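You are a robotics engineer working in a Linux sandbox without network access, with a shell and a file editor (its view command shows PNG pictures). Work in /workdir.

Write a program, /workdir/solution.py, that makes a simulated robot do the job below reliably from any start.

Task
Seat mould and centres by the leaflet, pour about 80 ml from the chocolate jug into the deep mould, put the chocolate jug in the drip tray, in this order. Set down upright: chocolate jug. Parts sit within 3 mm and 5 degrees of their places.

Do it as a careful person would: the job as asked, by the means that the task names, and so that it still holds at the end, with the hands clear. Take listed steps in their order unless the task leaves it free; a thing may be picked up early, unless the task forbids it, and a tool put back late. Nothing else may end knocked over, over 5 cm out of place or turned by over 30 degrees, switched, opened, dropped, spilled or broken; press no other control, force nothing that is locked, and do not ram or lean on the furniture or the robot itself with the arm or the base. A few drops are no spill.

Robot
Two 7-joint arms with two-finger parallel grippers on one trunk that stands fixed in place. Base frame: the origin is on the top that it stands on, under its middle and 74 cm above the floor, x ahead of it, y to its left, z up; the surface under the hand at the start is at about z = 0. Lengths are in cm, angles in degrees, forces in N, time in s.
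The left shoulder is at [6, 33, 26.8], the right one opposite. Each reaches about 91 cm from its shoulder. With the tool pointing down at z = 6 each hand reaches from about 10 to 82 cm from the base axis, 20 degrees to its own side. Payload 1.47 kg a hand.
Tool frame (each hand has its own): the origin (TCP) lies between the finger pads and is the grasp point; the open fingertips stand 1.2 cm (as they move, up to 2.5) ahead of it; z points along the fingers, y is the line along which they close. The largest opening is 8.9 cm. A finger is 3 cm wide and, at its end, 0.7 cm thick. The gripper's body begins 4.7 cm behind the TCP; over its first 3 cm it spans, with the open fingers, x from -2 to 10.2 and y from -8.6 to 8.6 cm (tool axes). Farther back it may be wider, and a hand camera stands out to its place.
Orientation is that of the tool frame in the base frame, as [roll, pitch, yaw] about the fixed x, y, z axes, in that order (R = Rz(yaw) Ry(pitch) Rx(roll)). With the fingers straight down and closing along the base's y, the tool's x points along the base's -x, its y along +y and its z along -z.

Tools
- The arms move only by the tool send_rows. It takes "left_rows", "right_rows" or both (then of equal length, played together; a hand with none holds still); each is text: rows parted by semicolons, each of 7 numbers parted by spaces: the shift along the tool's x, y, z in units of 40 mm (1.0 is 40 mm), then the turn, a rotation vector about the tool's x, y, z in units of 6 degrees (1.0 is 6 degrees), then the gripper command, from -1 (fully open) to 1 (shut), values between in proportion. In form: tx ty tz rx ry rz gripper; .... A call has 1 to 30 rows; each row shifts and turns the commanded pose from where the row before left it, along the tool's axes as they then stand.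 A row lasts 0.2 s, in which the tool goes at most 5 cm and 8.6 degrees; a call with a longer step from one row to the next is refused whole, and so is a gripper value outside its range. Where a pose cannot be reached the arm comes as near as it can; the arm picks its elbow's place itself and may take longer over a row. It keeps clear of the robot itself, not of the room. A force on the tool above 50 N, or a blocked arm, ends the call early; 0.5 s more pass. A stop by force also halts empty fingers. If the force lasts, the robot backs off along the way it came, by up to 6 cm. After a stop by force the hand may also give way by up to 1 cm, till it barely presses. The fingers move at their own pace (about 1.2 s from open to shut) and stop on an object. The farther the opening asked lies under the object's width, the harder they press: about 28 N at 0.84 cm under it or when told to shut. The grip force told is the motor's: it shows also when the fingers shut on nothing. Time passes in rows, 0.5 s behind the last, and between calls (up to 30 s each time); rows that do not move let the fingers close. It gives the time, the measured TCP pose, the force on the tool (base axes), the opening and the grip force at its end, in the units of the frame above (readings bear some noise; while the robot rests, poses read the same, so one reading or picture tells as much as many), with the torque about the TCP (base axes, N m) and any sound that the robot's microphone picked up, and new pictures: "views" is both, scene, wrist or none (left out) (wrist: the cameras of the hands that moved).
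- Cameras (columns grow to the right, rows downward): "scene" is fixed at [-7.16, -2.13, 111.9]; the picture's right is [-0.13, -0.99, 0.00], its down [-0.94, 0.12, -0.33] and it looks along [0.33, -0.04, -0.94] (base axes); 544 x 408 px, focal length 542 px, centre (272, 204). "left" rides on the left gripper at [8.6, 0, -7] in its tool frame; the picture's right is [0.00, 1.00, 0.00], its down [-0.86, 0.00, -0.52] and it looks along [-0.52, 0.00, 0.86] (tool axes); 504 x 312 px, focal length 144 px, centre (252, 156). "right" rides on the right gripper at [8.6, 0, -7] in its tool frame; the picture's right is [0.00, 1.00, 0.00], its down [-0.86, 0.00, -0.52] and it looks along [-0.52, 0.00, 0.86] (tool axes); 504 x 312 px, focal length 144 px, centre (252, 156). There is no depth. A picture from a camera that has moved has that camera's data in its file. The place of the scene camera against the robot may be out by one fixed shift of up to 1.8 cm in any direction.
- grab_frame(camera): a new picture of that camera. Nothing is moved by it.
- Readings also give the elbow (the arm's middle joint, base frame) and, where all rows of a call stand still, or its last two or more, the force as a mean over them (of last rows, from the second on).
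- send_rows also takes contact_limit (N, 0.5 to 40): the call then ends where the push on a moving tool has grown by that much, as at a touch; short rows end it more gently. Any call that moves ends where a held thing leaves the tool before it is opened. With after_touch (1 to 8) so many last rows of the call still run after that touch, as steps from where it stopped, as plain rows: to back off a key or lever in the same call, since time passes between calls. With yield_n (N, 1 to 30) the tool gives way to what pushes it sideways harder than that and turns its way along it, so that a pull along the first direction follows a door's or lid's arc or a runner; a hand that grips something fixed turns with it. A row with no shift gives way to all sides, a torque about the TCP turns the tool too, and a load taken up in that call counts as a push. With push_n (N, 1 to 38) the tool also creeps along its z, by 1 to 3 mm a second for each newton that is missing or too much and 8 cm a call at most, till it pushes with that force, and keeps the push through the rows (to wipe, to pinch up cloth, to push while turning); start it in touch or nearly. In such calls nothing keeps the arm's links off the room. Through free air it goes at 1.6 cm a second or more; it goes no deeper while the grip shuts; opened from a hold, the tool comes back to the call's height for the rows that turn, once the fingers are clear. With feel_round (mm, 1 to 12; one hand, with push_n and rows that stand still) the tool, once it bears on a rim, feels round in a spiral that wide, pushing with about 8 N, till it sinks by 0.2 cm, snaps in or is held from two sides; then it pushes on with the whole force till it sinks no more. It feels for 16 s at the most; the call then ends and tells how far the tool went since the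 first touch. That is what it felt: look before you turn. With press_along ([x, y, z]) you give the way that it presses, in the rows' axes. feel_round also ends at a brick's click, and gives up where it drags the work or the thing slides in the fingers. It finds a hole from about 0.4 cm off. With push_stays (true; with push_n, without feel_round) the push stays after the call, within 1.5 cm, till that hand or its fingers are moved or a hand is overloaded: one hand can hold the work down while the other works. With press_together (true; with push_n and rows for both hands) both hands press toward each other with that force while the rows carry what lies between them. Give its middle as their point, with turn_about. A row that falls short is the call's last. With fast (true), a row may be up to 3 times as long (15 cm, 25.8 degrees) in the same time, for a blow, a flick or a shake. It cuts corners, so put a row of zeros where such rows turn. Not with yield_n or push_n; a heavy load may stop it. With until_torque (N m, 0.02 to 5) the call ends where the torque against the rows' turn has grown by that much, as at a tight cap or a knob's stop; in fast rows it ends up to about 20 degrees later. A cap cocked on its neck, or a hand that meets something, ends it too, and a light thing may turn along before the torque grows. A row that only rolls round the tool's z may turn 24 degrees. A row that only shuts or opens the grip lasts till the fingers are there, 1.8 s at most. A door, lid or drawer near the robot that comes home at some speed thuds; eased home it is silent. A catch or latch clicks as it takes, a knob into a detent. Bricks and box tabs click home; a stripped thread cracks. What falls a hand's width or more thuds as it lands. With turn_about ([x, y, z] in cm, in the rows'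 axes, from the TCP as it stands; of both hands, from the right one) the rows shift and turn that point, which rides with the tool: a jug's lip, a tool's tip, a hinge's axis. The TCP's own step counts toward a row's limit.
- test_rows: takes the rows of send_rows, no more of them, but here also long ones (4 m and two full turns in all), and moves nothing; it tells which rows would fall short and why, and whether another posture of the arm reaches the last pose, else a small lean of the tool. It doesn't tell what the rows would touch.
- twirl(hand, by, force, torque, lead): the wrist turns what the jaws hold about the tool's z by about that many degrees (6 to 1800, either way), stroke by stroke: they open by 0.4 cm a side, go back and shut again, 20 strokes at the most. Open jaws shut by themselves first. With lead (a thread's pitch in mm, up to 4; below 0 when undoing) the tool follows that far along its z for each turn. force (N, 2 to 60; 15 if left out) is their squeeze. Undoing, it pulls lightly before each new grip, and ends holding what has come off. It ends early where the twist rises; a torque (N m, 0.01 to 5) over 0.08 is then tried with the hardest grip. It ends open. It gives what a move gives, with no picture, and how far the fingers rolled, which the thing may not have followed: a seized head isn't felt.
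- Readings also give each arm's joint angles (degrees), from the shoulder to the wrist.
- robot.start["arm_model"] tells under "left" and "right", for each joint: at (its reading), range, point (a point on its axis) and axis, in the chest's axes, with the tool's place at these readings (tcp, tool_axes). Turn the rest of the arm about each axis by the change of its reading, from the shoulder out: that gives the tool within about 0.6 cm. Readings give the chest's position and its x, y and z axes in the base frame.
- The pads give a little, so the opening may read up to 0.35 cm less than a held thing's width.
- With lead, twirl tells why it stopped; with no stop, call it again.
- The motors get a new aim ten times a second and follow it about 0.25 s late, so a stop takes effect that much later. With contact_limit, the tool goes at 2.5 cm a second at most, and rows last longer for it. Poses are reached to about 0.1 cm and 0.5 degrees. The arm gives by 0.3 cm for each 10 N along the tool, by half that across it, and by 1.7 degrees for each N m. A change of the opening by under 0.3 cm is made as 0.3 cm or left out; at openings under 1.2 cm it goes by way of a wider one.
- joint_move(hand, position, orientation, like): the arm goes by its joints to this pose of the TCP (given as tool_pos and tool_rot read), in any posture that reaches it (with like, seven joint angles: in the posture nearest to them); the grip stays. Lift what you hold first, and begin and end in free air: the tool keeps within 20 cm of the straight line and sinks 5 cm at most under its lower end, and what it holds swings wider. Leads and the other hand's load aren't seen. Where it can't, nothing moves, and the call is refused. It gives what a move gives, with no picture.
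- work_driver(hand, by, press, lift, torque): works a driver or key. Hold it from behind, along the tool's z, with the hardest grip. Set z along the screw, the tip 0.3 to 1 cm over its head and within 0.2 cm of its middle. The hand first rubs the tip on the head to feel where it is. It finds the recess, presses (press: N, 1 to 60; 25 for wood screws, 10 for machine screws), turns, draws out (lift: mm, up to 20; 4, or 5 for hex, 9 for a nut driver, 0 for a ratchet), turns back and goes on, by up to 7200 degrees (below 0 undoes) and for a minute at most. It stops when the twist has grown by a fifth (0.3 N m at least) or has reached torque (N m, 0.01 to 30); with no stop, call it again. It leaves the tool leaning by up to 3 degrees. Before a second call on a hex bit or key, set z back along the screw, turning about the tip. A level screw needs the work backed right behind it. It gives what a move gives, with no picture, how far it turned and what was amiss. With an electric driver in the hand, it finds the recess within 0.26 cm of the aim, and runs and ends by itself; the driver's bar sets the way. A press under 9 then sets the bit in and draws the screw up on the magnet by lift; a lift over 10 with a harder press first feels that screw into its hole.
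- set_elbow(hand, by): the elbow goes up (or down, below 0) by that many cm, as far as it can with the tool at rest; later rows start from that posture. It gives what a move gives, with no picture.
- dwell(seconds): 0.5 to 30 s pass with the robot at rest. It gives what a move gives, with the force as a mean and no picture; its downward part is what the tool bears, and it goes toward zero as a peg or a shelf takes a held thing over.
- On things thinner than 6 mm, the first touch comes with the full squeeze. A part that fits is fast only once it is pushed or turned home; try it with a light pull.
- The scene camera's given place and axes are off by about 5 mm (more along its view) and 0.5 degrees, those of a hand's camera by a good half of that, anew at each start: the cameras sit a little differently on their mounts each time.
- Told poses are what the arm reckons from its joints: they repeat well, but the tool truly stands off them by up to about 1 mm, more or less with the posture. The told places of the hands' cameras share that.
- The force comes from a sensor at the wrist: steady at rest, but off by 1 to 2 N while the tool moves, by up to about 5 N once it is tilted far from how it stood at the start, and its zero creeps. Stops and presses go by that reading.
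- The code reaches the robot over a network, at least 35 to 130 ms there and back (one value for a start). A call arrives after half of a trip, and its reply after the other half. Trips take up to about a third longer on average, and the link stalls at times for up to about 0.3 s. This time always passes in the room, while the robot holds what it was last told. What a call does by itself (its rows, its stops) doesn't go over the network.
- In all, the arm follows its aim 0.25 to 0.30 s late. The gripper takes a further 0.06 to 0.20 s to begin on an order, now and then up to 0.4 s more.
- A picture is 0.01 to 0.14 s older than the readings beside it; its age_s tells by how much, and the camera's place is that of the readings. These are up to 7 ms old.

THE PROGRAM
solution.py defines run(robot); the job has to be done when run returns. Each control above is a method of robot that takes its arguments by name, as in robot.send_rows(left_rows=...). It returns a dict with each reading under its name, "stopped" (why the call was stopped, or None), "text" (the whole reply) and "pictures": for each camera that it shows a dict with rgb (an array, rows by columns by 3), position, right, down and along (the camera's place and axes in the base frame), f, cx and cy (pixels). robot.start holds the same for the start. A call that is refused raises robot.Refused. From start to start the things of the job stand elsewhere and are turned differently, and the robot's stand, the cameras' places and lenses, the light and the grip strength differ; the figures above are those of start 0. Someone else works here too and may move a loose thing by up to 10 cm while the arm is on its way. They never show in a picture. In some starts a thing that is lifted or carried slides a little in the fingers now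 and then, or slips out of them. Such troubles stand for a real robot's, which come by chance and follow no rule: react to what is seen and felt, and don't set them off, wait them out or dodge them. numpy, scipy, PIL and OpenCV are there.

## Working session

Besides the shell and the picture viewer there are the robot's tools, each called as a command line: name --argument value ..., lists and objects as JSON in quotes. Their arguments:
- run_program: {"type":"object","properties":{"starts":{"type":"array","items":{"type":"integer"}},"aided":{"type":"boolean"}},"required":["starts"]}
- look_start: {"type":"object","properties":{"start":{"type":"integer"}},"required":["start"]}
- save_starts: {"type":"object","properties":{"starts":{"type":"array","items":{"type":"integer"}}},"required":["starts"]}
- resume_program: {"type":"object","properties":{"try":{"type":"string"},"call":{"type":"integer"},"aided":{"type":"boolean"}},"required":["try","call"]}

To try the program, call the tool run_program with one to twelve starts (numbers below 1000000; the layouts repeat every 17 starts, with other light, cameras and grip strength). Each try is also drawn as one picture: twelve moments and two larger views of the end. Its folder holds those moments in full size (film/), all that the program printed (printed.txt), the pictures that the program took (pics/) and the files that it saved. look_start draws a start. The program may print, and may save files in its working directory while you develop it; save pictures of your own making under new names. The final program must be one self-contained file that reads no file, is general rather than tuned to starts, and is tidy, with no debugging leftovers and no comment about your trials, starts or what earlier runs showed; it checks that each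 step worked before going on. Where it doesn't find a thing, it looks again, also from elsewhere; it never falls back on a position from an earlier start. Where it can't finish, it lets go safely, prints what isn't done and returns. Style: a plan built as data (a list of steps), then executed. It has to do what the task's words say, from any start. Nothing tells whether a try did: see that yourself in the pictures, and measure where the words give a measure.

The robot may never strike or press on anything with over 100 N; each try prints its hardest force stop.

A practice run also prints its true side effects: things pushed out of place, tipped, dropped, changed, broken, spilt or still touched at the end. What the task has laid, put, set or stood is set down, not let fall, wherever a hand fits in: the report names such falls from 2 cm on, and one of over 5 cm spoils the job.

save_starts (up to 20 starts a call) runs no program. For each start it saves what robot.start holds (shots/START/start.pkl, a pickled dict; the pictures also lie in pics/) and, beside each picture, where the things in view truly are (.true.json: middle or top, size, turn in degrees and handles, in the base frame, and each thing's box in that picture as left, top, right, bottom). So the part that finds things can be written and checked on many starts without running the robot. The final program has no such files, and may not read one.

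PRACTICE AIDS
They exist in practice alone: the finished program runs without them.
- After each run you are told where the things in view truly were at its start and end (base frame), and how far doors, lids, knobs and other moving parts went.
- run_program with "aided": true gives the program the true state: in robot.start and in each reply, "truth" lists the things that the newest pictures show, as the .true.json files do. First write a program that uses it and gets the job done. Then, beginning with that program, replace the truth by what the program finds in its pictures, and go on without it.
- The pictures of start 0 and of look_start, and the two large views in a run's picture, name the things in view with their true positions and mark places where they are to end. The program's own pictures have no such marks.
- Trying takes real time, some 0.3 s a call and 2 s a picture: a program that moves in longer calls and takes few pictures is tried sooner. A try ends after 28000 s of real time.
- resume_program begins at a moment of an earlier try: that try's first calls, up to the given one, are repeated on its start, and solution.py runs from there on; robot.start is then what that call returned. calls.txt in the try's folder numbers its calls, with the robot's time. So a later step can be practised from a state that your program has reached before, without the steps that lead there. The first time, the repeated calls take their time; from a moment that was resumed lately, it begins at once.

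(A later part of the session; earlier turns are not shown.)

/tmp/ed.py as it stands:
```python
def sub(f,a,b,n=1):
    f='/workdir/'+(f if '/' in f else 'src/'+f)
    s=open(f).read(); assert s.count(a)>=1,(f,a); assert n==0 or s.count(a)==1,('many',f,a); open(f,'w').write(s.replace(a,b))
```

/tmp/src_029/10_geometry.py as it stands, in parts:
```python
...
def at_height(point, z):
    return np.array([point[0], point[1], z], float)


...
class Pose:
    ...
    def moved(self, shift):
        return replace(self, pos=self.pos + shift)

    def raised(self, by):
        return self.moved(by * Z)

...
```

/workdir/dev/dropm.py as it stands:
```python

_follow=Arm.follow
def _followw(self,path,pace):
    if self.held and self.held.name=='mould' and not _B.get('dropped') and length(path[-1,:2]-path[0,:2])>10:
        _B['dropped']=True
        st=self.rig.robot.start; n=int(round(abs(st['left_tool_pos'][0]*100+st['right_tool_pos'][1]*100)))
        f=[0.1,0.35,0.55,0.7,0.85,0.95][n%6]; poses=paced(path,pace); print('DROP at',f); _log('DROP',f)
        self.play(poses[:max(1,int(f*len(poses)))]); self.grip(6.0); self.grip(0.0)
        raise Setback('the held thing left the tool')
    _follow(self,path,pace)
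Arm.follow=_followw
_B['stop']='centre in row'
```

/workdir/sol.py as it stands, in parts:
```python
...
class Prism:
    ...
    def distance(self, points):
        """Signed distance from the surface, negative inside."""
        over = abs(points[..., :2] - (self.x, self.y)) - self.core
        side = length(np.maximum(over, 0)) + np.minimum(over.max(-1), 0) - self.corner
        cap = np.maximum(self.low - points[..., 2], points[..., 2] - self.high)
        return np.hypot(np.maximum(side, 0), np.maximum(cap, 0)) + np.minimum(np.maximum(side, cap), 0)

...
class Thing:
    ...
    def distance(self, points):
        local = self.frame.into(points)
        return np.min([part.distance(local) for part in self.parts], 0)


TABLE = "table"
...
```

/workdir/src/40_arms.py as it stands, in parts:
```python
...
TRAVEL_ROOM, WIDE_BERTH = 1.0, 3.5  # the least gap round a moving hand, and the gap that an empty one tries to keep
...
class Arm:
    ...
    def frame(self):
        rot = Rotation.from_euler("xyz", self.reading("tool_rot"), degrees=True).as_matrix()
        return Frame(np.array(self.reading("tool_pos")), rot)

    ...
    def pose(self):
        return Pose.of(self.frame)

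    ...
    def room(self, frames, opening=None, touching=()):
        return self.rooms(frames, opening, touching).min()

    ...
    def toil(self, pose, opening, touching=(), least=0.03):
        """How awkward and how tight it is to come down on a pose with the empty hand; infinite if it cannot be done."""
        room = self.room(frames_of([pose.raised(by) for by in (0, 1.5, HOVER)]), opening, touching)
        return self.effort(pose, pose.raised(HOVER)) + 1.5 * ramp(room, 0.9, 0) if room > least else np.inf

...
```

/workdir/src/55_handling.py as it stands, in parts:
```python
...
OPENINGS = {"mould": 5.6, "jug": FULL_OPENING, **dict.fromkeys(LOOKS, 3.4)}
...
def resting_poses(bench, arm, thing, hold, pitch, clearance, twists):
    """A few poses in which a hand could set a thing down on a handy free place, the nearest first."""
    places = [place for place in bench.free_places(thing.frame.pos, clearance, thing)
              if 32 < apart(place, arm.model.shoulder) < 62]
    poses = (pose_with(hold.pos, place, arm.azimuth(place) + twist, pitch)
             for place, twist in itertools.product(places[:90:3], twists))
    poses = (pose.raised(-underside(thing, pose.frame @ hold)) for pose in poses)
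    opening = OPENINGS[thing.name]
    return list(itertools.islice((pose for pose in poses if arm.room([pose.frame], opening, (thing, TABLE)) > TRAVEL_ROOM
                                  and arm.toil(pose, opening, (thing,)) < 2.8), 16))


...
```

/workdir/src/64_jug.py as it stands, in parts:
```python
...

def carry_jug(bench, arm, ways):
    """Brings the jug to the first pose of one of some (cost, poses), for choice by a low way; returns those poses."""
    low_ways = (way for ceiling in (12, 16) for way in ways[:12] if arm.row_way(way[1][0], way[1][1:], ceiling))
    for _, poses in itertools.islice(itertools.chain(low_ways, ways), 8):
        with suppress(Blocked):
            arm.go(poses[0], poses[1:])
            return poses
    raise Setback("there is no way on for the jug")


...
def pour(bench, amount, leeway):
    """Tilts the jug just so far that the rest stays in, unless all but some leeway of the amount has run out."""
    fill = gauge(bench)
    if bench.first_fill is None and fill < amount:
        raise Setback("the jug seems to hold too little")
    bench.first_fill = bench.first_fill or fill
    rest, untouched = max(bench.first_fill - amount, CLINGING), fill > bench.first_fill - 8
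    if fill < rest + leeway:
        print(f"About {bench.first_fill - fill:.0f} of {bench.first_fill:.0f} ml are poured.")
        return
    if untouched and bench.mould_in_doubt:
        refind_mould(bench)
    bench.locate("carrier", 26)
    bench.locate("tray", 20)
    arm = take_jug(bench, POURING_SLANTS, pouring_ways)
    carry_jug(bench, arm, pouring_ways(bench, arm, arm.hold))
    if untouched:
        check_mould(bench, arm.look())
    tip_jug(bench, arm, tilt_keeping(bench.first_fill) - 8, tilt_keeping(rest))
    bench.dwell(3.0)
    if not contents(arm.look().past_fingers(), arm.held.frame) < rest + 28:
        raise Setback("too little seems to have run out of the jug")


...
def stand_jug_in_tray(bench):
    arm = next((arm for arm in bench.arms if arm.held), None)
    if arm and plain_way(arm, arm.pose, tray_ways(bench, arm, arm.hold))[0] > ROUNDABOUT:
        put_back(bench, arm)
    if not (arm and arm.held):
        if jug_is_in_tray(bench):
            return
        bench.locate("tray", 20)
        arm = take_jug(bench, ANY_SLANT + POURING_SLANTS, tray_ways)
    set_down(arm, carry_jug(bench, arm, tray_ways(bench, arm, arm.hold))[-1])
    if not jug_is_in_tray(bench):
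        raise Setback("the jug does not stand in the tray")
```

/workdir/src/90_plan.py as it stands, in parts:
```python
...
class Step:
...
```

run_program --starts '[348,204,205,206,207,208,209,210]' --aided true

```text
start 348: the program ran to its end; ended at 129 s after 72 calls; force stops 0; side effects: none; picture: runs/047_start348/film.png
truly, at the start (base frame, cm): steel carrier middle [50.8, -1.1, 0.7], turned -110.0 degrees; deep mould middle [79.9, 11.4, 3.0], turned -5.0 degrees; marshmallow centre middle [8.8, -3.0, 1.3], turned -146.0 degrees; biscuit centre middle [7.1, 13.6, 1.0], turned 143.0 degrees; marzipan centre middle [13.0, 17.8, 1.0], turned 89.0 degrees; biscuit centre middle [17.1, 4.4, 1.8], turned -28.0 degrees; marzipan centre middle [24.2, 25.0, 1.0], turned 109.0 degrees; marshmallow centre middle [17.5, -12.7, 1.0], turned 77.0 degrees; marshmallow centre middle [23.6, -0.2, 1.8], turned 0.0 degrees; marzipan centre middle [21.4, 17.2, 1.0], turned -101.0 degrees; biscuit centre middle [21.0, 4.7, 1.8], turned -86.0 degrees; marzipan centre middle [28.9, 7.8, 1.8], turned 46.0 degrees; biscuit centre middle [33.8, 9.9, 1.0], turned 33.0 degrees; marshmallow centre middle [29.1, -10.7, 1.0], turned 99.0 degrees; chocolate jug middle [70.6, -6.1, 4.3], turned 108.0 degrees; drip tray top [90.9, -11.1, 0.4], turned 29.0 degrees
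truly, at the end (base frame, cm): steel carrier middle [50.8, -1.1, 0.7], turned -110.0 degrees; deep mould middle [50.9, -1.0, 1.5], turned -111.0 degrees; marshmallow centre middle [8.8, -3.0, 1.3], turned -146.0 degrees; biscuit centre middle [7.1, 13.6, 1.0], turned 143.0 degrees; marzipan centre middle [13.0, 17.8, 1.0], turned 89.0 degrees; biscuit centre middle [17.1, 4.4, 1.8], turned -28.0 degrees; marzipan centre middle [24.2, 25.0, 1.0], turned 109.0 degrees; marshmallow centre middle [17.5, -12.7, 1.0], turned 77.0 degrees; marshmallow centre middle [23.6, -0.2, 1.8], turned 0.0 degrees; marzipan centre middle [21.4, 17.2, 1.0], turned -101.0 degrees; biscuit centre middle [21.0, 4.7, 1.8], turned -86.0 degrees; marzipan centre middle [28.9, 7.8, 1.8], turned 46.0 degrees; biscuit centre middle [33.8, 9.9, 1.0], turned 33.0 degrees; marshmallow centre middle [29.1, -10.7, 1.0], turned 99.0 degrees; chocolate jug middle [70.6, -6.1, 4.3], turned 108.0 degrees; drip tray top [90.9, -11.1, 0.4], turned 29.0 degrees
DROP at 0.95
seat the mould on the carrier: the held thing left the tool
Not done: seat a marshmallow centre in row 1, place 4; seat a marshmallow centre in row 2, place 2; seat a marshmallow centre in row 2, place 3; seat a marshmallow centre in row 3, place 1; seat a biscuit centre in row 1, place 1; seat a biscuit centre in row 1, place 3; seat a biscuit centre in row 3, place 2; seat a biscuit centre in row 3, place 4; seat a marzipan centre in row 1, place 2; seat a marzipan centre in row 2, place 1; seat a marzipan centre in row 2, place 4; seat a marzipan centre in row 3, place 3; check that all centres are seated; pour 80 ml into the mould; stand the jug in the drip tray; check the amount and top it up if need be; check that the jug is in the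 drip tray
real 150 cpu 15 pics 25

start 204: the program ran to its end; ended at 133 s after 75 calls; force stops 0; side effects: none; picture: runs/047_start204/film.png
truly, at the start (base frame, cm): steel carrier middle [20.7, -8.2, 0.7], turned 9.0 degrees; deep mould middle [46.6, -37.2, 3.0], turned -82.0 degrees; marshmallow centre middle [24.6, 34.8, 1.0], turned -32.0 degrees; biscuit centre middle [42.3, 38.3, 1.3], turned -122.0 degrees; marzipan centre middle [49.6, 38.6, 1.0], turned 179.0 degrees; biscuit centre middle [43.8, 28.7, 1.8], turned 21.0 degrees; marzipan centre middle [52.6, 26.8, 1.8], turned 75.0 degrees; marshmallow centre middle [35.1, 28.6, 1.0], turned -89.0 degrees; marshmallow centre middle [23.2, 10.4, 1.0], turned -125.0 degrees; marzipan centre middle [49.8, 22.5, 1.8], turned 76.0 degrees; biscuit centre middle [42.9, 23.7, 1.8], turned 46.0 degrees; marzipan centre middle [40.9, 2.8, 1.0], turned 42.0 degrees; biscuit centre middle [50.2, 9.4, 1.0], turned 78.0 degrees; marshmallow centre middle [18.5, 11.3, 1.0], turned -159.0 degrees; chocolate jug middle [26.2, -27.4, 4.3], turned -128.0 degrees; drip tray top [26.7, -43.1, 0.4], turned -73.0 degrees
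truly, at the end (base frame, cm): steel carrier middle [20.7, -8.2, 0.7], turned 9.0 degrees; deep mould middle [20.7, -8.2, 1.5], turned 9.0 degrees; marshmallow centre middle [24.6, 34.8, 1.0], turned -32.0 degrees; biscuit centre middle [42.3, 38.3, 1.3], turned -122.0 degrees; marzipan centre middle [49.6, 38.6, 1.0], turned 179.0 degrees; biscuit centre middle [43.8, 28.7, 1.8], turned 21.0 degrees; marzipan centre middle [52.6, 26.8, 1.8], turned 75.0 degrees; marshmallow centre middle [35.1, 28.6, 1.0], turned -89.0 degrees; marshmallow centre middle [23.2, 10.4, 1.0], turned -125.0 degrees; marzipan centre middle [49.8, 22.5, 1.8], turned 76.0 degrees; biscuit centre middle [42.9, 23.7, 1.8], turned 46.0 degrees; marzipan centre middle [40.9, 2.8, 1.0], turned 42.0 degrees; biscuit centre middle [50.2, 9.4, 1.0], turned 78.0 degrees; marshmallow centre middle [18.5, 11.3, 1.0], turned -159.0 degrees; chocolate jug middle [26.2, -27.4, 4.3], turned -128.0 degrees; drip tray top [26.7, -43.1, 0.4], turned -73.0 degrees
DROP at 0.1
seat the mould on the carrier: the held thing left the tool
Not done: seat a marshmallow centre in row 1, place 4; seat a marshmallow centre in row 2, place 2; seat a marshmallow centre in row 2, place 3; seat a marshmallow centre in row 3, place 1; seat a biscuit centre in row 1, place 1; seat a biscuit centre in row 1, place 3; seat a biscuit centre in row 3, place 2; seat a biscuit centre in row 3, place 4; seat a marzipan centre in row 1, place 2; seat a marzipan centre in row 2, place 1; seat a marzipan centre in row 2, place 4; seat a marzipan centre in row 3, place 3; check that all centres are seated; pour 80 ml into the mould; stand the jug in the drip tray; check the amount and top it up if need be; check that the jug is in the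 drip tray
real 156 cpu 14 pics 25

start 205: the program ran to its end; ended at 128 s after 73 calls; force stops 0; side effects: none; picture: runs/047_start205/film.png
truly, at the start (base frame, cm): steel carrier middle [27.9, -8.6, 0.7], turned 170.0 degrees; deep mould middle [48.8, -34.0, 3.0], turned -89.0 degrees; marshmallow centre middle [22.6, 33.9, 1.8], turned -74.0 degrees; biscuit centre middle [27.6, 35.3, 1.8], turned -74.0 degrees; marzipan centre middle [34.6, 43.0, 1.0], turned 10.0 degrees; biscuit centre middle [32.7, 31.0, 1.8], turned -95.0 degrees; marzipan centre middle [60.2, 20.2, 1.0], turned 32.0 degrees; marshmallow centre middle [24.1, 28.9, 1.8], turned -74.0 degrees; marshmallow centre middle [25.5, 23.9, 1.8], turned -74.0 degrees; marzipan centre middle [36.7, 27.7, 1.8], turned 47.0 degrees; biscuit centre middle [31.2, 21.6, 1.8], turned 42.0 degrees; marzipan centre middle [46.3, -1.0, 1.0], turned -177.0 degrees; biscuit centre middle [42.7, 10.5, 1.0], turned 117.0 degrees; marshmallow centre middle [26.2, 16.0, 1.8], turned 142.0 degrees; chocolate jug middle [35.2, -27.1, 4.3], turned -128.0 degrees; drip tray top [27.5, -47.9, 0.4], turned -114.0 degrees
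truly, at the end (base frame, cm): steel carrier middle [27.9, -8.6, 0.7], turned 170.0 degrees; deep mould middle [27.8, -8.5, 1.5], turned -10.0 degrees; marshmallow centre middle [22.6, 33.9, 1.8], turned -74.0 degrees; biscuit centre middle [27.6, 35.3, 1.8], turned -74.0 degrees; marzipan centre middle [34.6, 43.0, 1.0], turned 10.0 degrees; biscuit centre middle [32.7, 31.0, 1.8], turned -95.0 degrees; marzipan centre middle [60.2, 20.2, 1.0], turned 32.0 degrees; marshmallow centre middle [24.1, 28.9, 1.8], turned -74.0 degrees; marshmallow centre middle [25.5, 23.9, 1.8], turned -74.0 degrees; marzipan centre middle [36.7, 27.7, 1.8], turned 47.0 degrees; biscuit centre middle [31.2, 21.6, 1.8], turned 42.0 degrees; marzipan centre middle [46.3, -1.0, 1.0], turned -177.0 degrees; biscuit centre middle [42.7, 10.5, 1.0], turned 117.0 degrees; marshmallow centre middle [26.2, 16.0, 1.8], turned 142.0 degrees; chocolate jug middle [35.2, -27.1, 4.3], turned -128.0 degrees; mould rest middle [48.8, -34.0, 1.0], turned -89.0 degrees
DROP at 0.7
seat the mould on the carrier: the held thing left the tool
Not done: seat a marshmallow centre in row 1, place 4; seat a marshmallow centre in row 2, place 2; seat a marshmallow centre in row 2, place 3; seat a marshmallow centre in row 3, place 1; seat a biscuit centre in row 1, place 1; seat a biscuit centre in row 1, place 3; seat a biscuit centre in row 3, place 2; seat a biscuit centre in row 3, place 4; seat a marzipan centre in row 1, place 2; seat a marzipan centre in row 2, place 1; seat a marzipan centre in row 2, place 4; seat a marzipan centre in row 3, place 3; check that all centres are seated; pour 80 ml into the mould; stand the jug in the drip tray; check the amount and top it up if need be; check that the jug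 is in the drip tray
real 145 cpu 14 pics 25

start 206: the program ran to its end; ended at 131 s after 72 calls; force stops 0; side effects: none; picture: runs/047_start206/film.png
truly, at the start (base frame, cm): steel carrier middle [27.9, 4.9, 0.7], turned 144.0 degrees; deep mould middle [50.8, -27.2, 3.0], turned -107.0 degrees; marshmallow centre middle [29.2, 44.5, 1.0], turned 80.0 degrees; biscuit centre middle [40.4, 42.3, 1.8], turned -88.0 degrees; marzipan centre middle [48.3, 45.6, 1.8], turned 91.0 degrees; biscuit centre middle [40.5, 37.1, 1.8], turned -88.0 degrees; marzipan centre middle [54.4, 42.8, 1.0], turned 17.0 degrees; marshmallow centre middle [29.6, 35.8, 1.0], turned 91.0 degrees; marshmallow centre middle [34.6, 30.2, 1.8], turned 37.0 degrees; marzipan centre middle [51.7, 30.6, 1.0], turned -95.0 degrees; biscuit centre middle [40.7, 31.9, 1.8], turned -88.0 degrees; marzipan centre middle [50.8, 9.7, 1.0], turned -22.0 degrees; biscuit centre middle [43.1, 24.6, 1.8], turned 169.0 degrees; marshmallow centre middle [35.2, 24.2, 1.8], turned -171.0 degrees; chocolate jug middle [21.4, -17.0, 4.3], turned 179.0 degrees; drip tray top [29.9, -35.8, 0.4], turned -54.0 degrees
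truly, at the end (base frame, cm): steel carrier middle [27.9, 4.9, 0.7], turned 144.0 degrees; deep mould middle [27.9, 4.8, 1.5], turned -35.0 degrees; marshmallow centre middle [29.2, 44.5, 1.0], turned 80.0 degrees; biscuit centre middle [40.4, 42.3, 1.8], turned -88.0 degrees; marzipan centre middle [48.3, 45.6, 1.8], turned 91.0 degrees; biscuit centre middle [40.5, 37.1, 1.8], turned -88.0 degrees; marzipan centre middle [54.4, 42.8, 1.0], turned 17.0 degrees; marshmallow centre middle [29.6, 35.8, 1.0], turned 91.0 degrees; marshmallow centre middle [34.6, 30.2, 1.8], turned 37.0 degrees; marzipan centre middle [51.7, 30.6, 1.0], turned -95.0 degrees; biscuit centre middle [40.7, 31.9, 1.8], turned -88.0 degrees; marzipan centre middle [50.8, 9.7, 1.0], turned -22.0 degrees; biscuit centre middle [43.1, 24.6, 1.8], turned 169.0 degrees; marshmallow centre middle [35.2, 24.2, 1.8], turned -171.0 degrees; chocolate jug middle [21.4, -17.0, 4.3], turned 179.0 degrees; drip tray top [29.9, -35.8, 0.4], turned -54.0 degrees
DROP at 0.85
seat the mould on the carrier: the held thing left the tool
Not done: seat a marshmallow centre in row 1, place 4; seat a marshmallow centre in row 2, place 2; seat a marshmallow centre in row 2, place 3; seat a marshmallow centre in row 3, place 1; seat a biscuit centre in row 1, place 1; seat a biscuit centre in row 1, place 3; seat a biscuit centre in row 3, place 2; seat a biscuit centre in row 3, place 4; seat a marzipan centre in row 1, place 2; seat a marzipan centre in row 2, place 1; seat a marzipan centre in row 2, place 4; seat a marzipan centre in row 3, place 3; check that all centres are seated; pour 80 ml into the mould; stand the jug in the drip tray; check the amount and top it up if need be; check that the jug is in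 the drip tray
real 153 cpu 14 pics 25

start 207: the program ran to its end; ended at 128 s after 73 calls; force stops 0; side effects: none; picture: runs/047_start207/film.png
truly, at the start (base frame, cm): steel carrier middle [29.5, -1.2, 0.7], turned 95.0 degrees; deep mould middle [42.9, -31.8, 3.0], turned -84.0 degrees; marshmallow centre middle [22.4, 43.6, 1.0], turned -81.0 degrees; biscuit centre middle [29.3, 48.5, 1.0], turned -31.0 degrees; marzipan centre middle [58.1, 39.6, 1.0], turned 114.0 degrees; biscuit centre middle [26.7, 33.9, 1.8], turned 52.0 degrees; marzipan centre middle [36.0, 27.3, 1.8], turned -127.0 degrees; marshmallow centre middle [19.2, 30.2, 1.0], turned 86.0 degrees; marshmallow centre middle [18.2, 24.3, 1.0], turned 85.0 degrees; marzipan centre middle [36.3, 23.2, 1.8], turned -49.0 degrees; biscuit centre middle [31.1, 22.9, 1.8], turned 176.0 degrees; marzipan centre middle [42.3, 23.9, 1.0], turned -27.0 degrees; biscuit centre middle [28.0, 16.4, 1.8], turned 167.0 degrees; marshmallow centre middle [18.5, 19.2, 1.0], turned 85.0 degrees; chocolate jug middle [22.5, -25.3, 4.3], turned 140.0 degrees; drip tray top [28.4, -43.8, 0.4], turned -91.0 degrees
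truly, at the end (base frame, cm): steel carrier middle [29.5, -1.2, 0.7], turned 95.0 degrees; deep mould middle [29.5, -1.2, 1.5], turned -85.0 degrees; marshmallow centre middle [22.4, 43.6, 1.0], turned -81.0 degrees; biscuit centre middle [29.3, 48.5, 1.0], turned -31.0 degrees; marzipan centre middle [58.1, 39.6, 1.0], turned 114.0 degrees; biscuit centre middle [26.7, 33.9, 1.8], turned 52.0 degrees; marzipan centre middle [36.0, 27.3, 1.8], turned -127.0 degrees; marshmallow centre middle [19.2, 30.2, 1.0], turned 86.0 degrees; marshmallow centre middle [18.2, 24.3, 1.0], turned 85.0 degrees; marzipan centre middle [36.3, 23.2, 1.8], turned -49.0 degrees; biscuit centre middle [31.1, 22.9, 1.8], turned 176.0 degrees; marzipan centre middle [42.3, 23.9, 1.0], turned -27.0 degrees; biscuit centre middle [28.0, 16.4, 1.8], turned 167.0 degrees; marshmallow centre middle [18.5, 19.2, 1.0], turned 85.0 degrees; chocolate jug middle [22.5, -25.3, 4.3], turned 140.0 degrees; drip tray top [28.4, -43.8, 0.4], turned -91.0 degrees
DROP at 0.35
seat the mould on the carrier: the held thing left the tool
Not done: seat a marshmallow centre in row 1, place 4; seat a marshmallow centre in row 2, place 2; seat a marshmallow centre in row 2, place 3; seat a marshmallow centre in row 3, place 1; seat a biscuit centre in row 1, place 1; seat a biscuit centre in row 1, place 3; seat a biscuit centre in row 3, place 2; seat a biscuit centre in row 3, place 4; seat a marzipan centre in row 1, place 2; seat a marzipan centre in row 2, place 1; seat a marzipan centre in row 2, place 4; seat a marzipan centre in row 3, place 3; check that all centres are seated; pour 80 ml into the mould; stand the jug in the drip tray; check the amount and top it up if need be; check that the jug is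 in the drip tray
real 162 cpu 15 pics 25

start 208: the program ran to its end; ended at 124 s after 71 calls; force stops 0; side effects: none; picture: runs/047_start208/film.png
truly, at the start (base frame, cm): steel carrier middle [41.8, 2.7, 0.7], turned -107.0 degrees; deep mould middle [45.9, -30.5, 3.0], turned -94.0 degrees; marshmallow centre middle [28.9, 44.8, 1.0], turned 87.0 degrees; biscuit centre middle [44.5, 46.0, 1.8], turned -103.0 degrees; marzipan centre middle [52.4, 43.7, 1.8], turned -108.0 degrees; biscuit centre middle [43.7, 39.4, 1.8], turned -38.0 degrees; marzipan centre middle [48.4, 39.8, 1.8], turned -103.0 degrees; marshmallow centre middle [21.4, 30.6, 1.0], turned 128.0 degrees; marshmallow centre middle [31.2, 37.4, 1.0], turned -96.0 degrees; marzipan centre middle [45.7, 34.0, 1.8], turned -31.0 degrees; biscuit centre middle [42.2, 35.9, 1.8], turned -103.0 degrees; marzipan centre middle [46.0, 29.6, 1.8], turned -103.0 degrees; biscuit centre middle [41.0, 30.8, 1.8], turned -103.0 degrees; marshmallow centre middle [25.5, 7.8, 1.0], turned -126.0 degrees; chocolate jug middle [22.1, -20.4, 4.3], turned 140.0 degrees; drip tray top [28.4, -36.9, 0.4], turned -82.0 degrees
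truly, at the end (base frame, cm): steel carrier middle [41.8, 2.7, 0.7], turned -107.0 degrees; deep mould middle [41.9, 2.8, 1.5], turned -107.0 degrees; marshmallow centre middle [28.9, 44.8, 1.0], turned 87.0 degrees; biscuit centre middle [44.5, 46.0, 1.8], turned -103.0 degrees; marzipan centre middle [52.4, 43.7, 1.8], turned -108.0 degrees; biscuit centre middle [43.7, 39.4, 1.8], turned -38.0 degrees; marzipan centre middle [48.4, 39.8, 1.8], turned -103.0 degrees; marshmallow centre middle [21.4, 30.6, 1.0], turned 128.0 degrees; marshmallow centre middle [31.2, 37.4, 1.0], turned -96.0 degrees; marzipan centre middle [45.7, 34.0, 1.8], turned -31.0 degrees; biscuit centre middle [42.2, 35.9, 1.8], turned -103.0 degrees; marzipan centre middle [46.0, 29.6, 1.8], turned -103.0 degrees; biscuit centre middle [41.0, 30.8, 1.8], turned -103.0 degrees; marshmallow centre middle [25.5, 7.8, 1.0], turned -126.0 degrees; chocolate jug middle [22.1, -20.4, 4.3], turned 140.0 degrees; drip tray top [28.4, -36.9, 0.4], turned -82.0 degrees
DROP at 0.55
seat the mould on the carrier: the held thing left the tool
Not done: seat a marshmallow centre in row 1, place 4; seat a marshmallow centre in row 2, place 2; seat a marshmallow centre in row 2, place 3; seat a marshmallow centre in row 3, place 1; seat a biscuit centre in row 1, place 1; seat a biscuit centre in row 1, place 3; seat a biscuit centre in row 3, place 2; seat a biscuit centre in row 3, place 4; seat a marzipan centre in row 1, place 2; seat a marzipan centre in row 2, place 1; seat a marzipan centre in row 2, place 4; seat a marzipan centre in row 3, place 3; check that all centres are seated; pour 80 ml into the mould; stand the jug in the drip tray; check the amount and top it up if need be; check that the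 jug is in the drip tray
real 153 cpu 14 pics 25

start 209: the program ran to its end; ended at 139 s after 76 calls; force stops 0; side effects: none; picture: runs/047_start209/film.png
truly, at the start (base frame, cm): steel carrier middle [48.0, -14.9, 0.7], turned -15.0 degrees; deep mould middle [71.7, 12.5, 3.0], turned -1.0 degrees; marshmallow centre middle [11.2, 12.2, 1.0], turned -32.0 degrees; biscuit centre middle [19.0, 12.5, 1.0], turned -99.0 degrees; marzipan centre middle [1.0, 9.1, 1.0], turned 63.0 degrees; biscuit centre middle [16.9, -2.0, 1.8], turned -2.0 degrees; marzipan centre middle [19.6, 3.6, 1.8], turned 24.0 degrees; marshmallow centre middle [16.7, -7.2, 1.8], turned -2.0 degrees; marshmallow centre middle [23.3, -9.6, 1.8], turned -55.0 degrees; marzipan centre middle [31.8, 9.6, 1.0], turned -4.0 degrees; biscuit centre middle [22.1, -2.1, 1.8], turned -2.0 degrees; marzipan centre middle [26.1, 4.6, 1.8], turned 164.0 degrees; biscuit centre middle [26.6, -4.6, 1.8], turned -106.0 degrees; marshmallow centre middle [28.1, -10.7, 1.8], turned 136.0 degrees; chocolate jug middle [67.4, -2.4, 4.3], turned -94.0 degrees; drip tray top [87.8, -7.9, 0.4], turned 17.0 degrees
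truly, at the end (base frame, cm): steel carrier middle [48.0, -14.9, 0.7], turned -15.0 degrees; deep mould middle [48.0, -14.9, 1.5], turned -14.0 degrees; marshmallow centre middle [11.2, 12.2, 1.0], turned -32.0 degrees; biscuit centre middle [19.0, 12.5, 1.0], turned -99.0 degrees; marzipan centre middle [1.0, 9.1, 1.0], turned 63.0 degrees; biscuit centre middle [16.9, -2.0, 1.8], turned -2.0 degrees; marzipan centre middle [19.6, 3.6, 1.8], turned 24.0 degrees; marshmallow centre middle [16.7, -7.2, 1.8], turned -2.0 degrees; marshmallow centre middle [23.3, -9.6, 1.8], turned -55.0 degrees; marzipan centre middle [31.8, 9.6, 1.0], turned -4.0 degrees; biscuit centre middle [22.1, -2.1, 1.8], turned -2.0 degrees; marzipan centre middle [26.1, 4.6, 1.8], turned 164.0 degrees; biscuit centre middle [26.6, -4.6, 1.8], turned -106.0 degrees; marshmallow centre middle [28.1, -10.7, 1.8], turned 136.0 degrees; chocolate jug middle [67.4, -2.4, 4.3], turned -94.0 degrees; drip tray top [87.8, -7.9, 0.4], turned 17.0 degrees
DROP at 0.55
seat the mould on the carrier: the held thing left the tool
Not done: seat a marshmallow centre in row 1, place 4; seat a marshmallow centre in row 2, place 2; seat a marshmallow centre in row 2, place 3; seat a marshmallow centre in row 3, place 1; seat a biscuit centre in row 1, place 1; seat a biscuit centre in row 1, place 3; seat a biscuit centre in row 3, place 2; seat a biscuit centre in row 3, place 4; seat a marzipan centre in row 1, place 2; seat a marzipan centre in row 2, place 1; seat a marzipan centre in row 2, place 4; seat a marzipan centre in row 3, place 3; check that all centres are seated; pour 80 ml into the mould; stand the jug in the drip tray; check the amount and top it up if need be; check that the jug is in the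 drip tray
real 148 cpu 15 pics 25

start 210: the program ran to its end; ended at 137 s after 75 calls; force stops 0; side effects: none; picture: runs/047_start210/film.png
truly, at the start (base frame, cm): steel carrier middle [25.6, -9.4, 0.7], turned 163.0 degrees; deep mould middle [36.3, -44.3, 3.0], turned -88.0 degrees; marshmallow centre middle [26.8, 25.8, 1.8], turned -58.0 degrees; biscuit centre middle [32.1, 34.5, 1.0], turned 60.0 degrees; marzipan centre middle [25.7, 39.5, 1.0], turned 83.0 degrees; biscuit centre middle [28.6, 21.2, 1.8], turned -89.0 degrees; marzipan centre middle [47.8, 24.0, 1.0], turned 90.0 degrees; marshmallow centre middle [9.3, 10.9, 1.0], turned -101.0 degrees; marshmallow centre middle [23.5, 15.9, 1.8], turned -89.0 degrees; marzipan centre middle [49.1, 18.1, 1.0], turned 99.0 degrees; biscuit centre middle [31.7, 16.1, 1.8], turned 133.0 degrees; marzipan centre middle [37.1, 5.3, 1.0], turned 8.0 degrees; biscuit centre middle [31.6, 8.6, 1.8], turned 119.0 degrees; marshmallow centre middle [18.3, 8.7, 1.0], turned 94.0 degrees; chocolate jug middle [22.0, -28.6, 4.3], turned 154.0 degrees; leaflet middle [57.6, -7.9, 13.3], turned -81.0 degrees
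truly, at the end (base frame, cm): steel carrier middle [25.6, -9.4, 0.7], turned 163.0 degrees; deep mould middle [25.5, -9.5, 1.5], turned -17.0 degrees; marshmallow centre middle [26.8, 25.8, 1.8], turned -58.0 degrees; biscuit centre middle [32.1, 34.5, 1.0], turned 60.0 degrees; marzipan centre middle [25.7, 39.5, 1.0], turned 83.0 degrees; biscuit centre middle [28.6, 21.2, 1.8], turned -89.0 degrees; marzipan centre middle [47.8, 24.0, 1.0], turned 90.0 degrees; marshmallow centre middle [9.3, 10.9, 1.0], turned -101.0 degrees; marshmallow centre middle [23.5, 15.9, 1.8], turned -89.0 degrees; marzipan centre middle [49.1, 18.1, 1.0], turned 99.0 degrees; biscuit centre middle [31.7, 16.1, 1.8], turned 133.0 degrees; marzipan centre middle [37.1, 5.3, 1.0], turned 8.0 degrees; biscuit centre middle [31.6, 8.6, 1.8], turned 119.0 degrees; marshmallow centre middle [18.3, 8.7, 1.0], turned 94.0 degrees; chocolate jug middle [22.0, -28.6, 4.3], turned 154.0 degrees; leaflet middle [57.6, -7.9, 13.3], turned -81.0 degrees
DROP at 0.55
seat the mould on the carrier: the held thing left the tool
Not done: seat a marshmallow centre in row 1, place 4; seat a marshmallow centre in row 2, place 2; seat a marshmallow centre in row 2, place 3; seat a marshmallow centre in row 3, place 1; seat a biscuit centre in row 1, place 1; seat a biscuit centre in row 1, place 3; seat a biscuit centre in row 3, place 2; seat a biscuit centre in row 3, place 4; seat a marzipan centre in row 1, place 2; seat a marzipan centre in row 2, place 1; seat a marzipan centre in row 2, place 4; seat a marzipan centre in row 3, place 3; check that all centres are seated; pour 80 ml into the mould; stand the jug in the drip tray; check the amount and top it up if need be; check that the jug is in the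 drip tray
real 167 cpu 14 pics 25
```

```bash
cd /workdir; ./build.sh; awk 'length>120{print FILENAME":"FNR": "$0}' src/*.py; python3 - <<'E'
import ast,re,collections
src=open('/workdir/sol.py').read(); t=ast.parse(src)
names=collections.Counter(re.findall(r'[A-Za-z_]\w*',src))
defs=set()
for n in ast.walk(t):
    if isinstance(n,(ast.FunctionDef,ast.ClassDef)): defs.add(n.name)
    if isinstance(n,ast.Name) and isinstance(n.ctx,ast.Store): defs.add(n.id)
    if isinstance(n,ast.alias): defs.add(n.asname or n.name)
    if isinstance(n,ast.Attribute) and isinstance(n.ctx,ast.Store): defs.add(n.attr)
print([d for d in defs if names[d]<2])
for n in ast.walk(t):
    if isinstance(n,ast.FunctionDef):
        used={m.id for m in ast.walk(n) if isinstance(m,ast.Name) and isinstance(m.ctx,ast.Load)}
        for a in n.args.args:
            if a.arg not in used and a.arg!='self': print('arg',n.name,a.arg)
        for m in ast.walk(n):
            if isinstance(m,ast.Name) and isinstance(m.ctx,ast.Store) and m.id not in used and m.id!='_': print('local',n.name,m.id)
E
cat src/00_head.py src/10_geometry.py; sed -n 1,150p src/34_fitting.py
```

```text
src/32_finding.py:190: PRINTED_HUES = {"marshmallow": -13, "biscuit": 59, "marzipan": 110}  # bearings of (redness, yellowness) from the paper's
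src/40_arms.py:37:         raised = [replace(pose, pos=at_height(pose.pos, height)) for pose in (start, goal) if height > pose.pos[2] + 0.5]
src/40_arms.py:311:         """The postures of a clear way by the joints to a pose, for choice without wide swings; None if there is none."""
src/50_bench.py:245:     walls = [wall for wall in chart.walls(bench.table) if all(wall.distance(arm.model.shoulder) > 11 for arm in bench.arms)]
src/55_handling.py:64:     return list(itertools.islice((pose for pose in poses if arm.room([pose.frame], opening, (thing, TABLE)) > TRAVEL_ROOM
src/90_plan.py:28:             *(Step(f"seat a {kind} centre in row {cavity[0] + 1}, place {cavity[1] + 1}", seat_centre, (kind, cavity), 12)
['__matmul__', '__getitem__', 'backed']
arg carry_jug bench
"""Makes a batch of chocolates with a two-armed robot.

The mould and the centres are seated as the leaflet shows, chocolate is poured
over them, and the jug is stood in the drip tray. Everything is found with the
hand cameras. Lengths are in cm, angles in degrees, forces in N, volumes in ml.
"""

import itertools
from collections import Counter
from contextlib import suppress
from copy import copy
from dataclasses import dataclass, replace
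from functools import cached_property

import cv2
import numpy as np
from scipy.ndimage import map_coordinates
from scipy.optimize import brentq, least_squares
from scipy.spatial.transform import Rotation


class Setback(Exception):
    """An attempt did not work out."""


class Blocked(Setback):
    """An arm cannot make a move."""
# ---------------------------------------------------------------- geometry

X, Y, Z = np.eye(3)


def turn(axis, angle):
    """Rotation matrices about unit axes; both arguments may be batches."""
    axis = np.asarray(axis, float)
    angle = np.radians(np.asarray(angle, float))[..., None, None]
    cross = np.cross(np.eye(3), axis[..., None, :])
    return np.eye(3) + np.sin(angle) * cross + (1 - np.cos(angle)) * (cross @ cross)


def spin(vector):
    """The rotation matrix of a rotation vector."""
    return Rotation.from_rotvec(vector, degrees=True).as_matrix()


def length(v):
    return np.linalg.norm(v, axis=-1)


def unit(v):
    return np.asarray(v, float) / np.maximum(length(v), 1e-9)[..., None]


def dot(a, b):
    return (a * b).sum(-1)


def wrap(angle, period=360.0):
    return (angle + period / 2) % period - period / 2


def toward(heading):
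    """The level unit vector (or vectors) of a heading."""
    angle = np.radians(heading)
    return np.stack([np.cos(angle), np.sin(angle), 0 * angle], -1)


def bearing(v):
    return float(np.degrees(np.arctan2(v[1], v[0])))


def at_height(point, z):
    return np.array([point[0], point[1], z], float)


def apart(a, b):
    """The level distance between two points."""
    return float(np.hypot(a[0] - b[0], a[1] - b[1]))


def angle_about(axis, a, b):
    """The turn about an axis that brings a nearest to b."""
    return np.degrees(np.arctan2(dot(axis, np.cross(a, b)), dot(a, b) - dot(axis, a) * dot(axis, b)))


def turns_giving(axis, a, b, value):
    """Both turns of a about an axis after which a . b equals value; nan where there is none."""
    fixed = dot(axis, a) * dot(axis, b)
    size = np.hypot(dot(axis, np.cross(a, b)), dot(a, b) - fixed)
    with np.errstate(invalid="ignore", divide="ignore"):
        spread = np.degrees(np.arccos((value - fixed) / size))
    middle = angle_about(axis, a, b)
    return np.stack([middle + spread, middle - spread])


@dataclass(frozen=True, eq=False)
class Frame:
    """A rigid placement: an origin and axes (the columns of rot)."""

    pos: np.ndarray
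    rot: np.ndarray

    @staticmethod
    def level(pos, yaw):
        return Frame(np.asarray(pos, float), turn(Z, yaw))

    @property
    def yaw(self):
        return bearing(self.rot[:, 0])

    @property
    def tilt(self):
        return float(np.degrees(np.arccos(np.clip(self.rot[2, 2], -1, 1))))

    def out(self, points):
        return np.asarray(points, float) @ self.rot.T + self.pos

    def into(self, points):
        return (np.asarray(points, float) - self.pos) @ self.rot

    def __matmul__(self, other):
        return Frame(self.out(other.pos), self.rot @ other.rot)

    def inverse(self):
        return Frame(-self.pos @ self.rot, self.rot.T)

    def nudged(self, change):
        """Shifted by change[:3] and turned by change[3:], both in its own axes."""
        return self @ Frame(change[:3], spin(change[3:]))


ORIGIN = Frame.level(np.zeros(3), 0)


@dataclass(frozen=True, eq=False)
class Pose:
    """A tool pose whose fingers close along a level line.

    The camera's side faces `heading`. At pitch 0 the fingers point down; a
    positive pitch swings them toward the heading, with the camera on top.
    """

    pos: np.ndarray
    heading: float
    pitch: float = 0.0

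    @staticmethod
    def of(frame):
        heading = bearing(frame.rot[:, 1]) + 90
        along = frame.rot[:, 2]
        return Pose(frame.pos, heading, float(np.degrees(np.arctan2(along @ toward(heading), -along[2]))))

    @cached_property
    def frame(self):
        return Frame(self.pos, turn(Z, self.heading) @ np.diag([1.0, -1.0, -1.0]) @ turn(Y, self.pitch))

    def moved(self, shift):
        return replace(self, pos=self.pos + shift)

    def raised(self, by):
        return self.moved(by * Z)

    def backed(self, by):
        return self.moved(-by * self.frame.rot[:, 2])


def pose_with(point, place, heading, pitch=0.0):
    """The pose that has a point given in tool axes at a place."""
    place = np.asarray(place, float)
    return Pose(place - Pose(np.zeros(3), heading, pitch).frame.out(point), heading, pitch)


class Kinematics:
    """One arm's joints, from the robot's own model of them."""

    def __init__(self, start, hand):
        model = start["arm_model"][hand]
        chest, origin = np.array(start["chest axes"]), np.array(start["chest position"])
        self.zero = np.array(model["at"])
        self.low, self.high = np.array(model["range"]).T
        self.point = np.array(model["point"]) @ chest + origin
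        self.axis = unit(np.array(model["axis"]) @ chest)
        self.tcp = np.array(model["tcp"]) @ chest + origin
        self.rot = Rotation.from_matrix((np.array(model["tool_axes"]) @ chest).T).as_matrix()
        self.shoulder = self.point[0]
        self.side = np.sign(self.shoulder[1])

    def chain(self, q):
        """For a batch of postures: the joints' and the TCP's places, and how each link is turned."""
        rots, places = [np.tile(np.eye(3), (len(q), 1, 1))], [np.tile(self.shoulder, (len(q), 1))]
        for j, link in enumerate(np.diff([*self.point, self.tcp], axis=0)):
            rots.append(rots[-1] @ turn(self.axis[j], q[:, j] - self.zero[j]))
            places.append(places[-1] + rots[-1] @ link)
        return np.stack(places, 1), np.stack(rots[1:], 1)

    def tools(self, q):
        places, rots = self.chain(q)
        return [Frame(place, rot @ self.rot) for place, rot in zip(places[:, 7], rots[:, 6])]

    def links(self, q):
        """Centres of spheres of LINK_RADIUS that cover the arm; its elbow and wrist stand out on the outer side."""
        places, rots = self.chain(q)
        top, elbow, wrist = places[:, 2], places[:, 3], places[:, 4]
        elbow_out, wrist_out = (self.side * rots[:, j] @ self.axis[j] for j in (3, 5))
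        fore = rots[:, 4] @ (self.axis[4] * np.sign(self.axis[4] @ (self.point[4] - self.point[3])))
        return np.stack([top, elbow, elbow + 8 * elbow_out, wrist - 26 * fore + 7 * elbow_out, wrist - 18 * fore,
                         wrist - 9 * fore + 4.5 * wrist_out, wrist + 5.5 * wrist_out, wrist], 1)

    def track(self, q, frames):
        """The postures that the arm goes through in rows: it moves its joints as little as it can."""
        postures = []
        for frame in frames:
            for _ in range(2):
                places, rots = (part[0] for part in self.chain(q[None]))
                axes = np.einsum("jab,jb->ja", rots, self.axis)
                rates = np.hstack([np.radians(np.cross(axes, places[7] - places[:7])), axes]).T
                miss = Rotation.from_matrix(frame.rot @ (rots[6] @ self.rot).T).as_rotvec(degrees=True)
                q = q + np.linalg.lstsq(rates, np.r_[frame.pos - places[7], miss], rcond=1e-3)[0]
            postures.append(q)
        return np.array(postures)

    def postures(self, tool):
        """Postures that give a tool frame, sampled more finely near the easiest and where the upper arm is upright."""
        coarse = self.solve(tool, np.arange(self.low[6], self.high[6], 3.0))
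        if not len(coarse):
            return coarse
        middles = coarse[[self.strain(coarse).argmin(), abs(coarse[:, 1]).argmin()], 6]
        return np.concatenate([coarse, self.solve(tool, np.add.outer(middles, np.arange(-3, 3, 0.2)).ravel())])

    def solve(self, tool, last_joint):
        """All postures within the joints' ranges that give a tool frame, for some angles of the last joint."""
        a, elbow, wrist = self.axis, self.point[3], self.point[5]
        d7 = last_joint - self.zero[6]
        whole = tool.rot @ self.rot.T
        six = whole @ turn(a[6], -d7)
        reach = tool.pos + whole @ (self.point[6] - self.tcp) + six @ (wrist - self.point[6]) - self.shoulder
        fore, upper = wrist - elbow, elbow - self.shoulder
        d4 = turns_giving(a[3], fore, upper, (dot(reach, reach) - fore @ fore - upper @ upper) / 2)
        d4 = np.where(abs(wrap(d4[0] + self.zero[3] - 100)) < abs(wrap(d4[1] + self.zero[3] - 100)), *d4)
        bend = turn(a[3], d4)
        line, aim = unit(upper + bend @ fore), unit(reach)
        normal = unit(np.cross(line, aim))
        swing = turn(normal, angle_about(normal, line, aim))
        three = turn(aim, turns_giving(aim, swing @ bend @ a[4], six @ a[5], a[4] @ a[5])) @ swing
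        rest = np.swapaxes(three @ bend, -1, -2) @ six
        d5 = angle_about(a[4], a[5], rest @ a[5])
        d6 = angle_about(a[5], a[4], turn(a[4], -d5) @ rest @ a[4])
        d2 = turns_giving(a[1], a[2], a[0], dot(three @ a[2], a[0]))
        d1 = angle_about(a[0], turn(a[1], d2) @ a[2], three @ a[2])
        d3 = angle_about(a[2], a[1], turn(a[1], -d2) @ turn(a[0], -d1) @ three @ a[1])
        q = np.stack(np.broadcast_arrays(d1, d2, d3, d4, d5, d6, d7), -1).reshape(-1, 7) + self.zero
        middle = (self.low + self.high) / 2
        q = wrap(q - middle) + middle
        return q[self.slack(q).min(1, initial=np.inf) > 5]

    def slack(self, q):
        return np.minimum(q - self.low, self.high - q)

    def strain(self, q):
        """How far postures are from an easy one: elbow up, no joint near its end, arm neither stretched nor folded."""
        return ((q[..., 2] / 70) ** 2 + (q[..., 4] / 90) ** 2 + (q[..., 6] / 150) ** 4
                + 2 * np.exp(-self.slack(q) / 10).sum(-1)
                + np.exp((35 - q[..., 3]) / 10) + np.exp((q[..., 3] - 170) / 4))
# ---------------------------------------------------------------- measuring things

# Ways in which a fit may change a frame: shifts along and turns about its own axes.
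FREE = np.eye(6)
LEVEL, SHIFTS, ROUND, ROLLING = FREE[[0, 1, 5]], FREE[:3], FREE[:5], FREE[1:4]
CAMERA_DOUBT = np.array([0.3, 0.3, 0.4, 0.35, 0.35, 0.35])
POSE_DOUBT = 0.04
LEAST_SUPPORT = {"carrier": 0.83, "board": 0.6, "tray": 0.55, "mould": 0.5, "jug": 0.45}


def rim(prism, height, step=0.4):
    """Points round a prism at a height and the edge's direction there, with the outside on its right."""
    points, normals = prism.outline(step)
    return points + height * Z, np.cross(Z, normals)


def silhouette(prism, eye, step=0.4, creases=False):
    """The outer edges of a prism as seen from an eye; with creases also the rest of the face that is turned to it."""
    points, normals = prism.outline(step)
    facing, along = dot(eye - points, normals) > 0, np.cross(Z, normals)
    edges = []
    for height, way, open_face in ((prism.high, 1, eye[2] > prism.high), (prism.low, -1, eye[2] < prism.low)):
        shown = (facing != open_face) | (creases and open_face)
        edges.append((points[shown] + height * Z, along[shown] * (way if open_face else -way)))
    if not prism.core.any() and facing.any():
        heights = np.arange(prism.low + step / 2, prism.high, step)[:, None] * Z
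        spread = np.degrees(np.arccos(prism.corner / apart(eye, (0, 0))))
        edges += [(prism.corner * toward(bearing(eye) + way * spread) + heights, np.tile(way * Z, (len(heights), 1)))
                  for way in (1, -1)]
    return joined(edges)


def joined(edges):
    return tuple(np.concatenate(part) for part in zip(*edges))


def in_sight(points, eye, screens):
    """Which points are not behind one of some things."""
    rays = points[:, None] + unit(eye - points)[:, None] * np.arange(0.4, 12, 0.4)[:, None]
    return np.all([np.ones(len(points), bool)] + [thing.distance(rays).min(1) > 0.1 for thing in screens], 0)


@dataclass(frozen=True)
class Shape:
    """What is fitted: edges(eye) in a thing's own axes, across which cue(colours) falls by at least `contrast`."""

    edges: object
    cue: object
    contrast: float


class Trace:
    """The edge points of a shape and where, within some pixels of the expected place, one view shows them."""

    def __init__(self, view, shape, frame, reach, screens=()):
        points, directions = shape.edges(frame.into(view.frame.pos))
        pixels = view.project(frame.out(points))
        along = unit(view.project(frame.out(points + 0.05 * directions)) - pixels)
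        normals = along @ [[0, 1], [-1, 0]]
        shown = view.shows(pixels + 2 * normals) & view.shows(pixels - 2 * normals)
        shown &= in_sight(frame.out(points), view.frame.pos, screens)
        self.view, self.points, self.normals = view, points[shown], normals[shown]
        offsets = np.arange(-reach - 1.5, reach + 1.6, 0.5)
        lines = pixels[shown, None] + offsets[:, None] * self.normals[:, None]
        image = view.filtered(shape.cue)
        profile = np.mean([view.sample(image, lines + side * along[shown, None]) for side in (-1, 0, 1)], 0)
        fall = profile[:, :-4] - profile[:, 4:]
        fall = (fall if fall.ndim == 2 else length(fall)) * view.shows(lines[:, 2:-2])
        peak = (fall * np.exp(-(offsets[2:-2] / reach) ** 2 / 2))[:, 1:-1].argmax(1) + 1
        before, top, after = (fall[np.arange(len(peak)), peak + i] for i in (-1, 0, 1))
        between = np.clip((after - before) / np.maximum(4 * top - 2 * before - 2 * after, 1e-6), -1, 1)
        self.found = pixels[shown] + (offsets[peak + 2] + between / 2)[:, None] * self.normals
        self.weights = ramp(top, shape.contrast / 2, shape.contrast)

    def misses(self, frame, error=None):
        return dot(self.view.project(frame.out(self.points), error) - self.found, self.normals)


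@dataclass(frozen=True)
class Fit:
    """A measured frame, the share of the edges in sight that bear it out, and how many those are."""

    frame: Frame
    support: float
    count: int

    @staticmethod
    def of(frame, traces):
        hits = np.concatenate([trace.weights * ramp(abs(trace.misses(frame)), 1.4, 0.7) for trace in traces])
        return Fit(frame, hits.sum() / max(len(hits), 1), len(hits))


def best_of(fits):
    return max(fits, key=lambda found: found.support)


def softened(misses, scale):
    """Residuals whose squares grow ever more slowly beyond a scale, so that stray edges count little."""
    return np.sign(misses) * scale * np.sqrt(np.log1p((misses / scale) ** 2))


def sliding(frame):
    """The ways of a level shift."""
    return np.pad(frame.rot[:2], ((0, 0), (0, 3)))


def fit(shape, frame, views, ways, reaches, screens=()):
    """Changes a frame in some ways until a shape's edges lie on the pictures', sought within ever fewer pixels."""
    for reach in reaches:
        traces = [Trace(view, shape, frame, reach, screens) for view in views]

        def residuals(change):
            moved = frame.nudged(change @ ways)
            return np.concatenate([*(trace.weights * softened(trace.misses(moved), reach / 4) for trace in traces),
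                                   change @ ways * (1, 1, 1, 0.03, 0.03, 0.03)])

        frame = frame.nudged(least_squares(residuals, np.zeros(len(ways)), method="lm", xtol=1e-3).x @ ways)
    return Fit.of(frame, traces)


def calibrate(shape, frame, views):
    """Finds a camera's mounting error from views of one level thing; each may be off as the arm's pose may be."""
    camera = views[0].camera
    for reach in (8, 4, 2):
        traces = [Trace(view, shape, frame, reach) for view in views]

        def residuals(values):
            moved, error, slips = frame.nudged(values[:3] @ LEVEL), values[3:9], values[9:].reshape(-1, 6)
            misses = [trace.weights * softened(trace.misses(moved, error + slip * POSE_DOUBT), reach / 4) / 0.5
                      for trace, slip in zip(traces, slips)]
            return np.concatenate([*misses, error / CAMERA_DOUBT, slips.ravel()])

        values = least_squares(residuals, np.r_[0, 0, 0, camera.error, np.zeros(6 * len(views))], method="lm").x
        frame, camera.error = frame.nudged(values[:3] @ LEVEL), values[3:9]
    return Fit.of(frame, traces)


def greyness(colours):
    return colours[..., 2] - colours[..., 0]


def darkness(colours):
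    return -brightness(colours)


def shade_and_hue(colours):
    red, green, blue = np.moveaxis(np.log(colours + (0.1, 0.15, 0.25)), -1, 0)
    return np.stack([0.8 * green, 2 * (red - green), blue - green], -1)
```

```bash
cd /workdir && ./py - <<'E'
from ed import sub
sub('10_geometry.py','''
    def backed(self, by):
        return self.moved(-by * self.frame.rot[:, 2])
''','')
sub('32_finding.py','''PRINTED_HUES = {"marshmallow": -13, "biscuit": 59, "marzipan": 110}  # bearings of (redness, yellowness) from the paper's''',
'''PRINTED_HUES = {"marshmallow": -13, "biscuit": 59, "marzipan": 110}  # bearings of (redness, yellowness) from white''')
sub('40_arms.py','''        raised = [replace(pose, pos=at_height(pose.pos, height)) for pose in (start, goal) if height > pose.pos[2] + 0.5]''',
'''        raised = [pose.raised(height - pose.pos[2]) for pose in (start, goal) if height > pose.pos[2] + 0.5]''')
sub('40_arms.py','''"""The postures of a clear way by the joints to a pose, for choice without wide swings; None if there is none."""''',
'''"""The postures of a clear way by the joints to a pose, for choice without wide swings; or None."""''')
sub('50_bench.py','''    walls = [wall for wall in chart.walls(bench.table) if all(wall.distance(arm.model.shoulder) > 11 for arm in bench.arms)]
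''','''    shoulders = np.array([arm.model.shoulder for arm in bench.arms])
    walls = [wall for wall in chart.walls(bench.table) if wall.distance(shoulders).min() > 11]
''')
sub('55_handling.py','''    opening = OPENINGS[thing.name]
    return list(itertools.islice((pose for pose in poses if arm.room([pose.frame], opening, (thing, TABLE)) > TRAVEL_ROOM
                                  and arm.toil(pose, opening, (thing,)) < 2.8), 16))
''','''    opening = OPENINGS[thing.name]
    roomy = (pose for pose in poses if arm.room([pose.frame], opening, (thing, TABLE)) > TRAVEL_ROOM)
    return list(itertools.islice((pose for pose in roomy if arm.toil(pose, opening, (thing,)) < 2.8), 16))
''')
sub('90_plan.py','''            *(Step(f"seat a {kind} centre in row {cavity[0] + 1}, place {cavity[1] + 1}", seat_centre, (kind, cavity), 12)
              for cavity, kind in bench.recipe),''','''            *(Step(f"seat a {kind} centre in row {row + 1}, place {column + 1}", seat_centre, (kind, (row, column)), 12)
              for (row, column), kind in bench.recipe),''')
sub('64_jug.py','def carry_jug(bench, arm, ways):','def carry_jug(arm, ways):')
sub('64_jug.py','carry_jug(bench, arm, pouring','carry_jug(arm, pouring')
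sub('64_jug.py','carry_jug(bench, arm, tray','carry_jug(arm, tray')
E
./build.sh dev/log.py; awk 'length>120{print FILENAME":"FNR": "$0}' src/*.py
```

```text
(no output)
```

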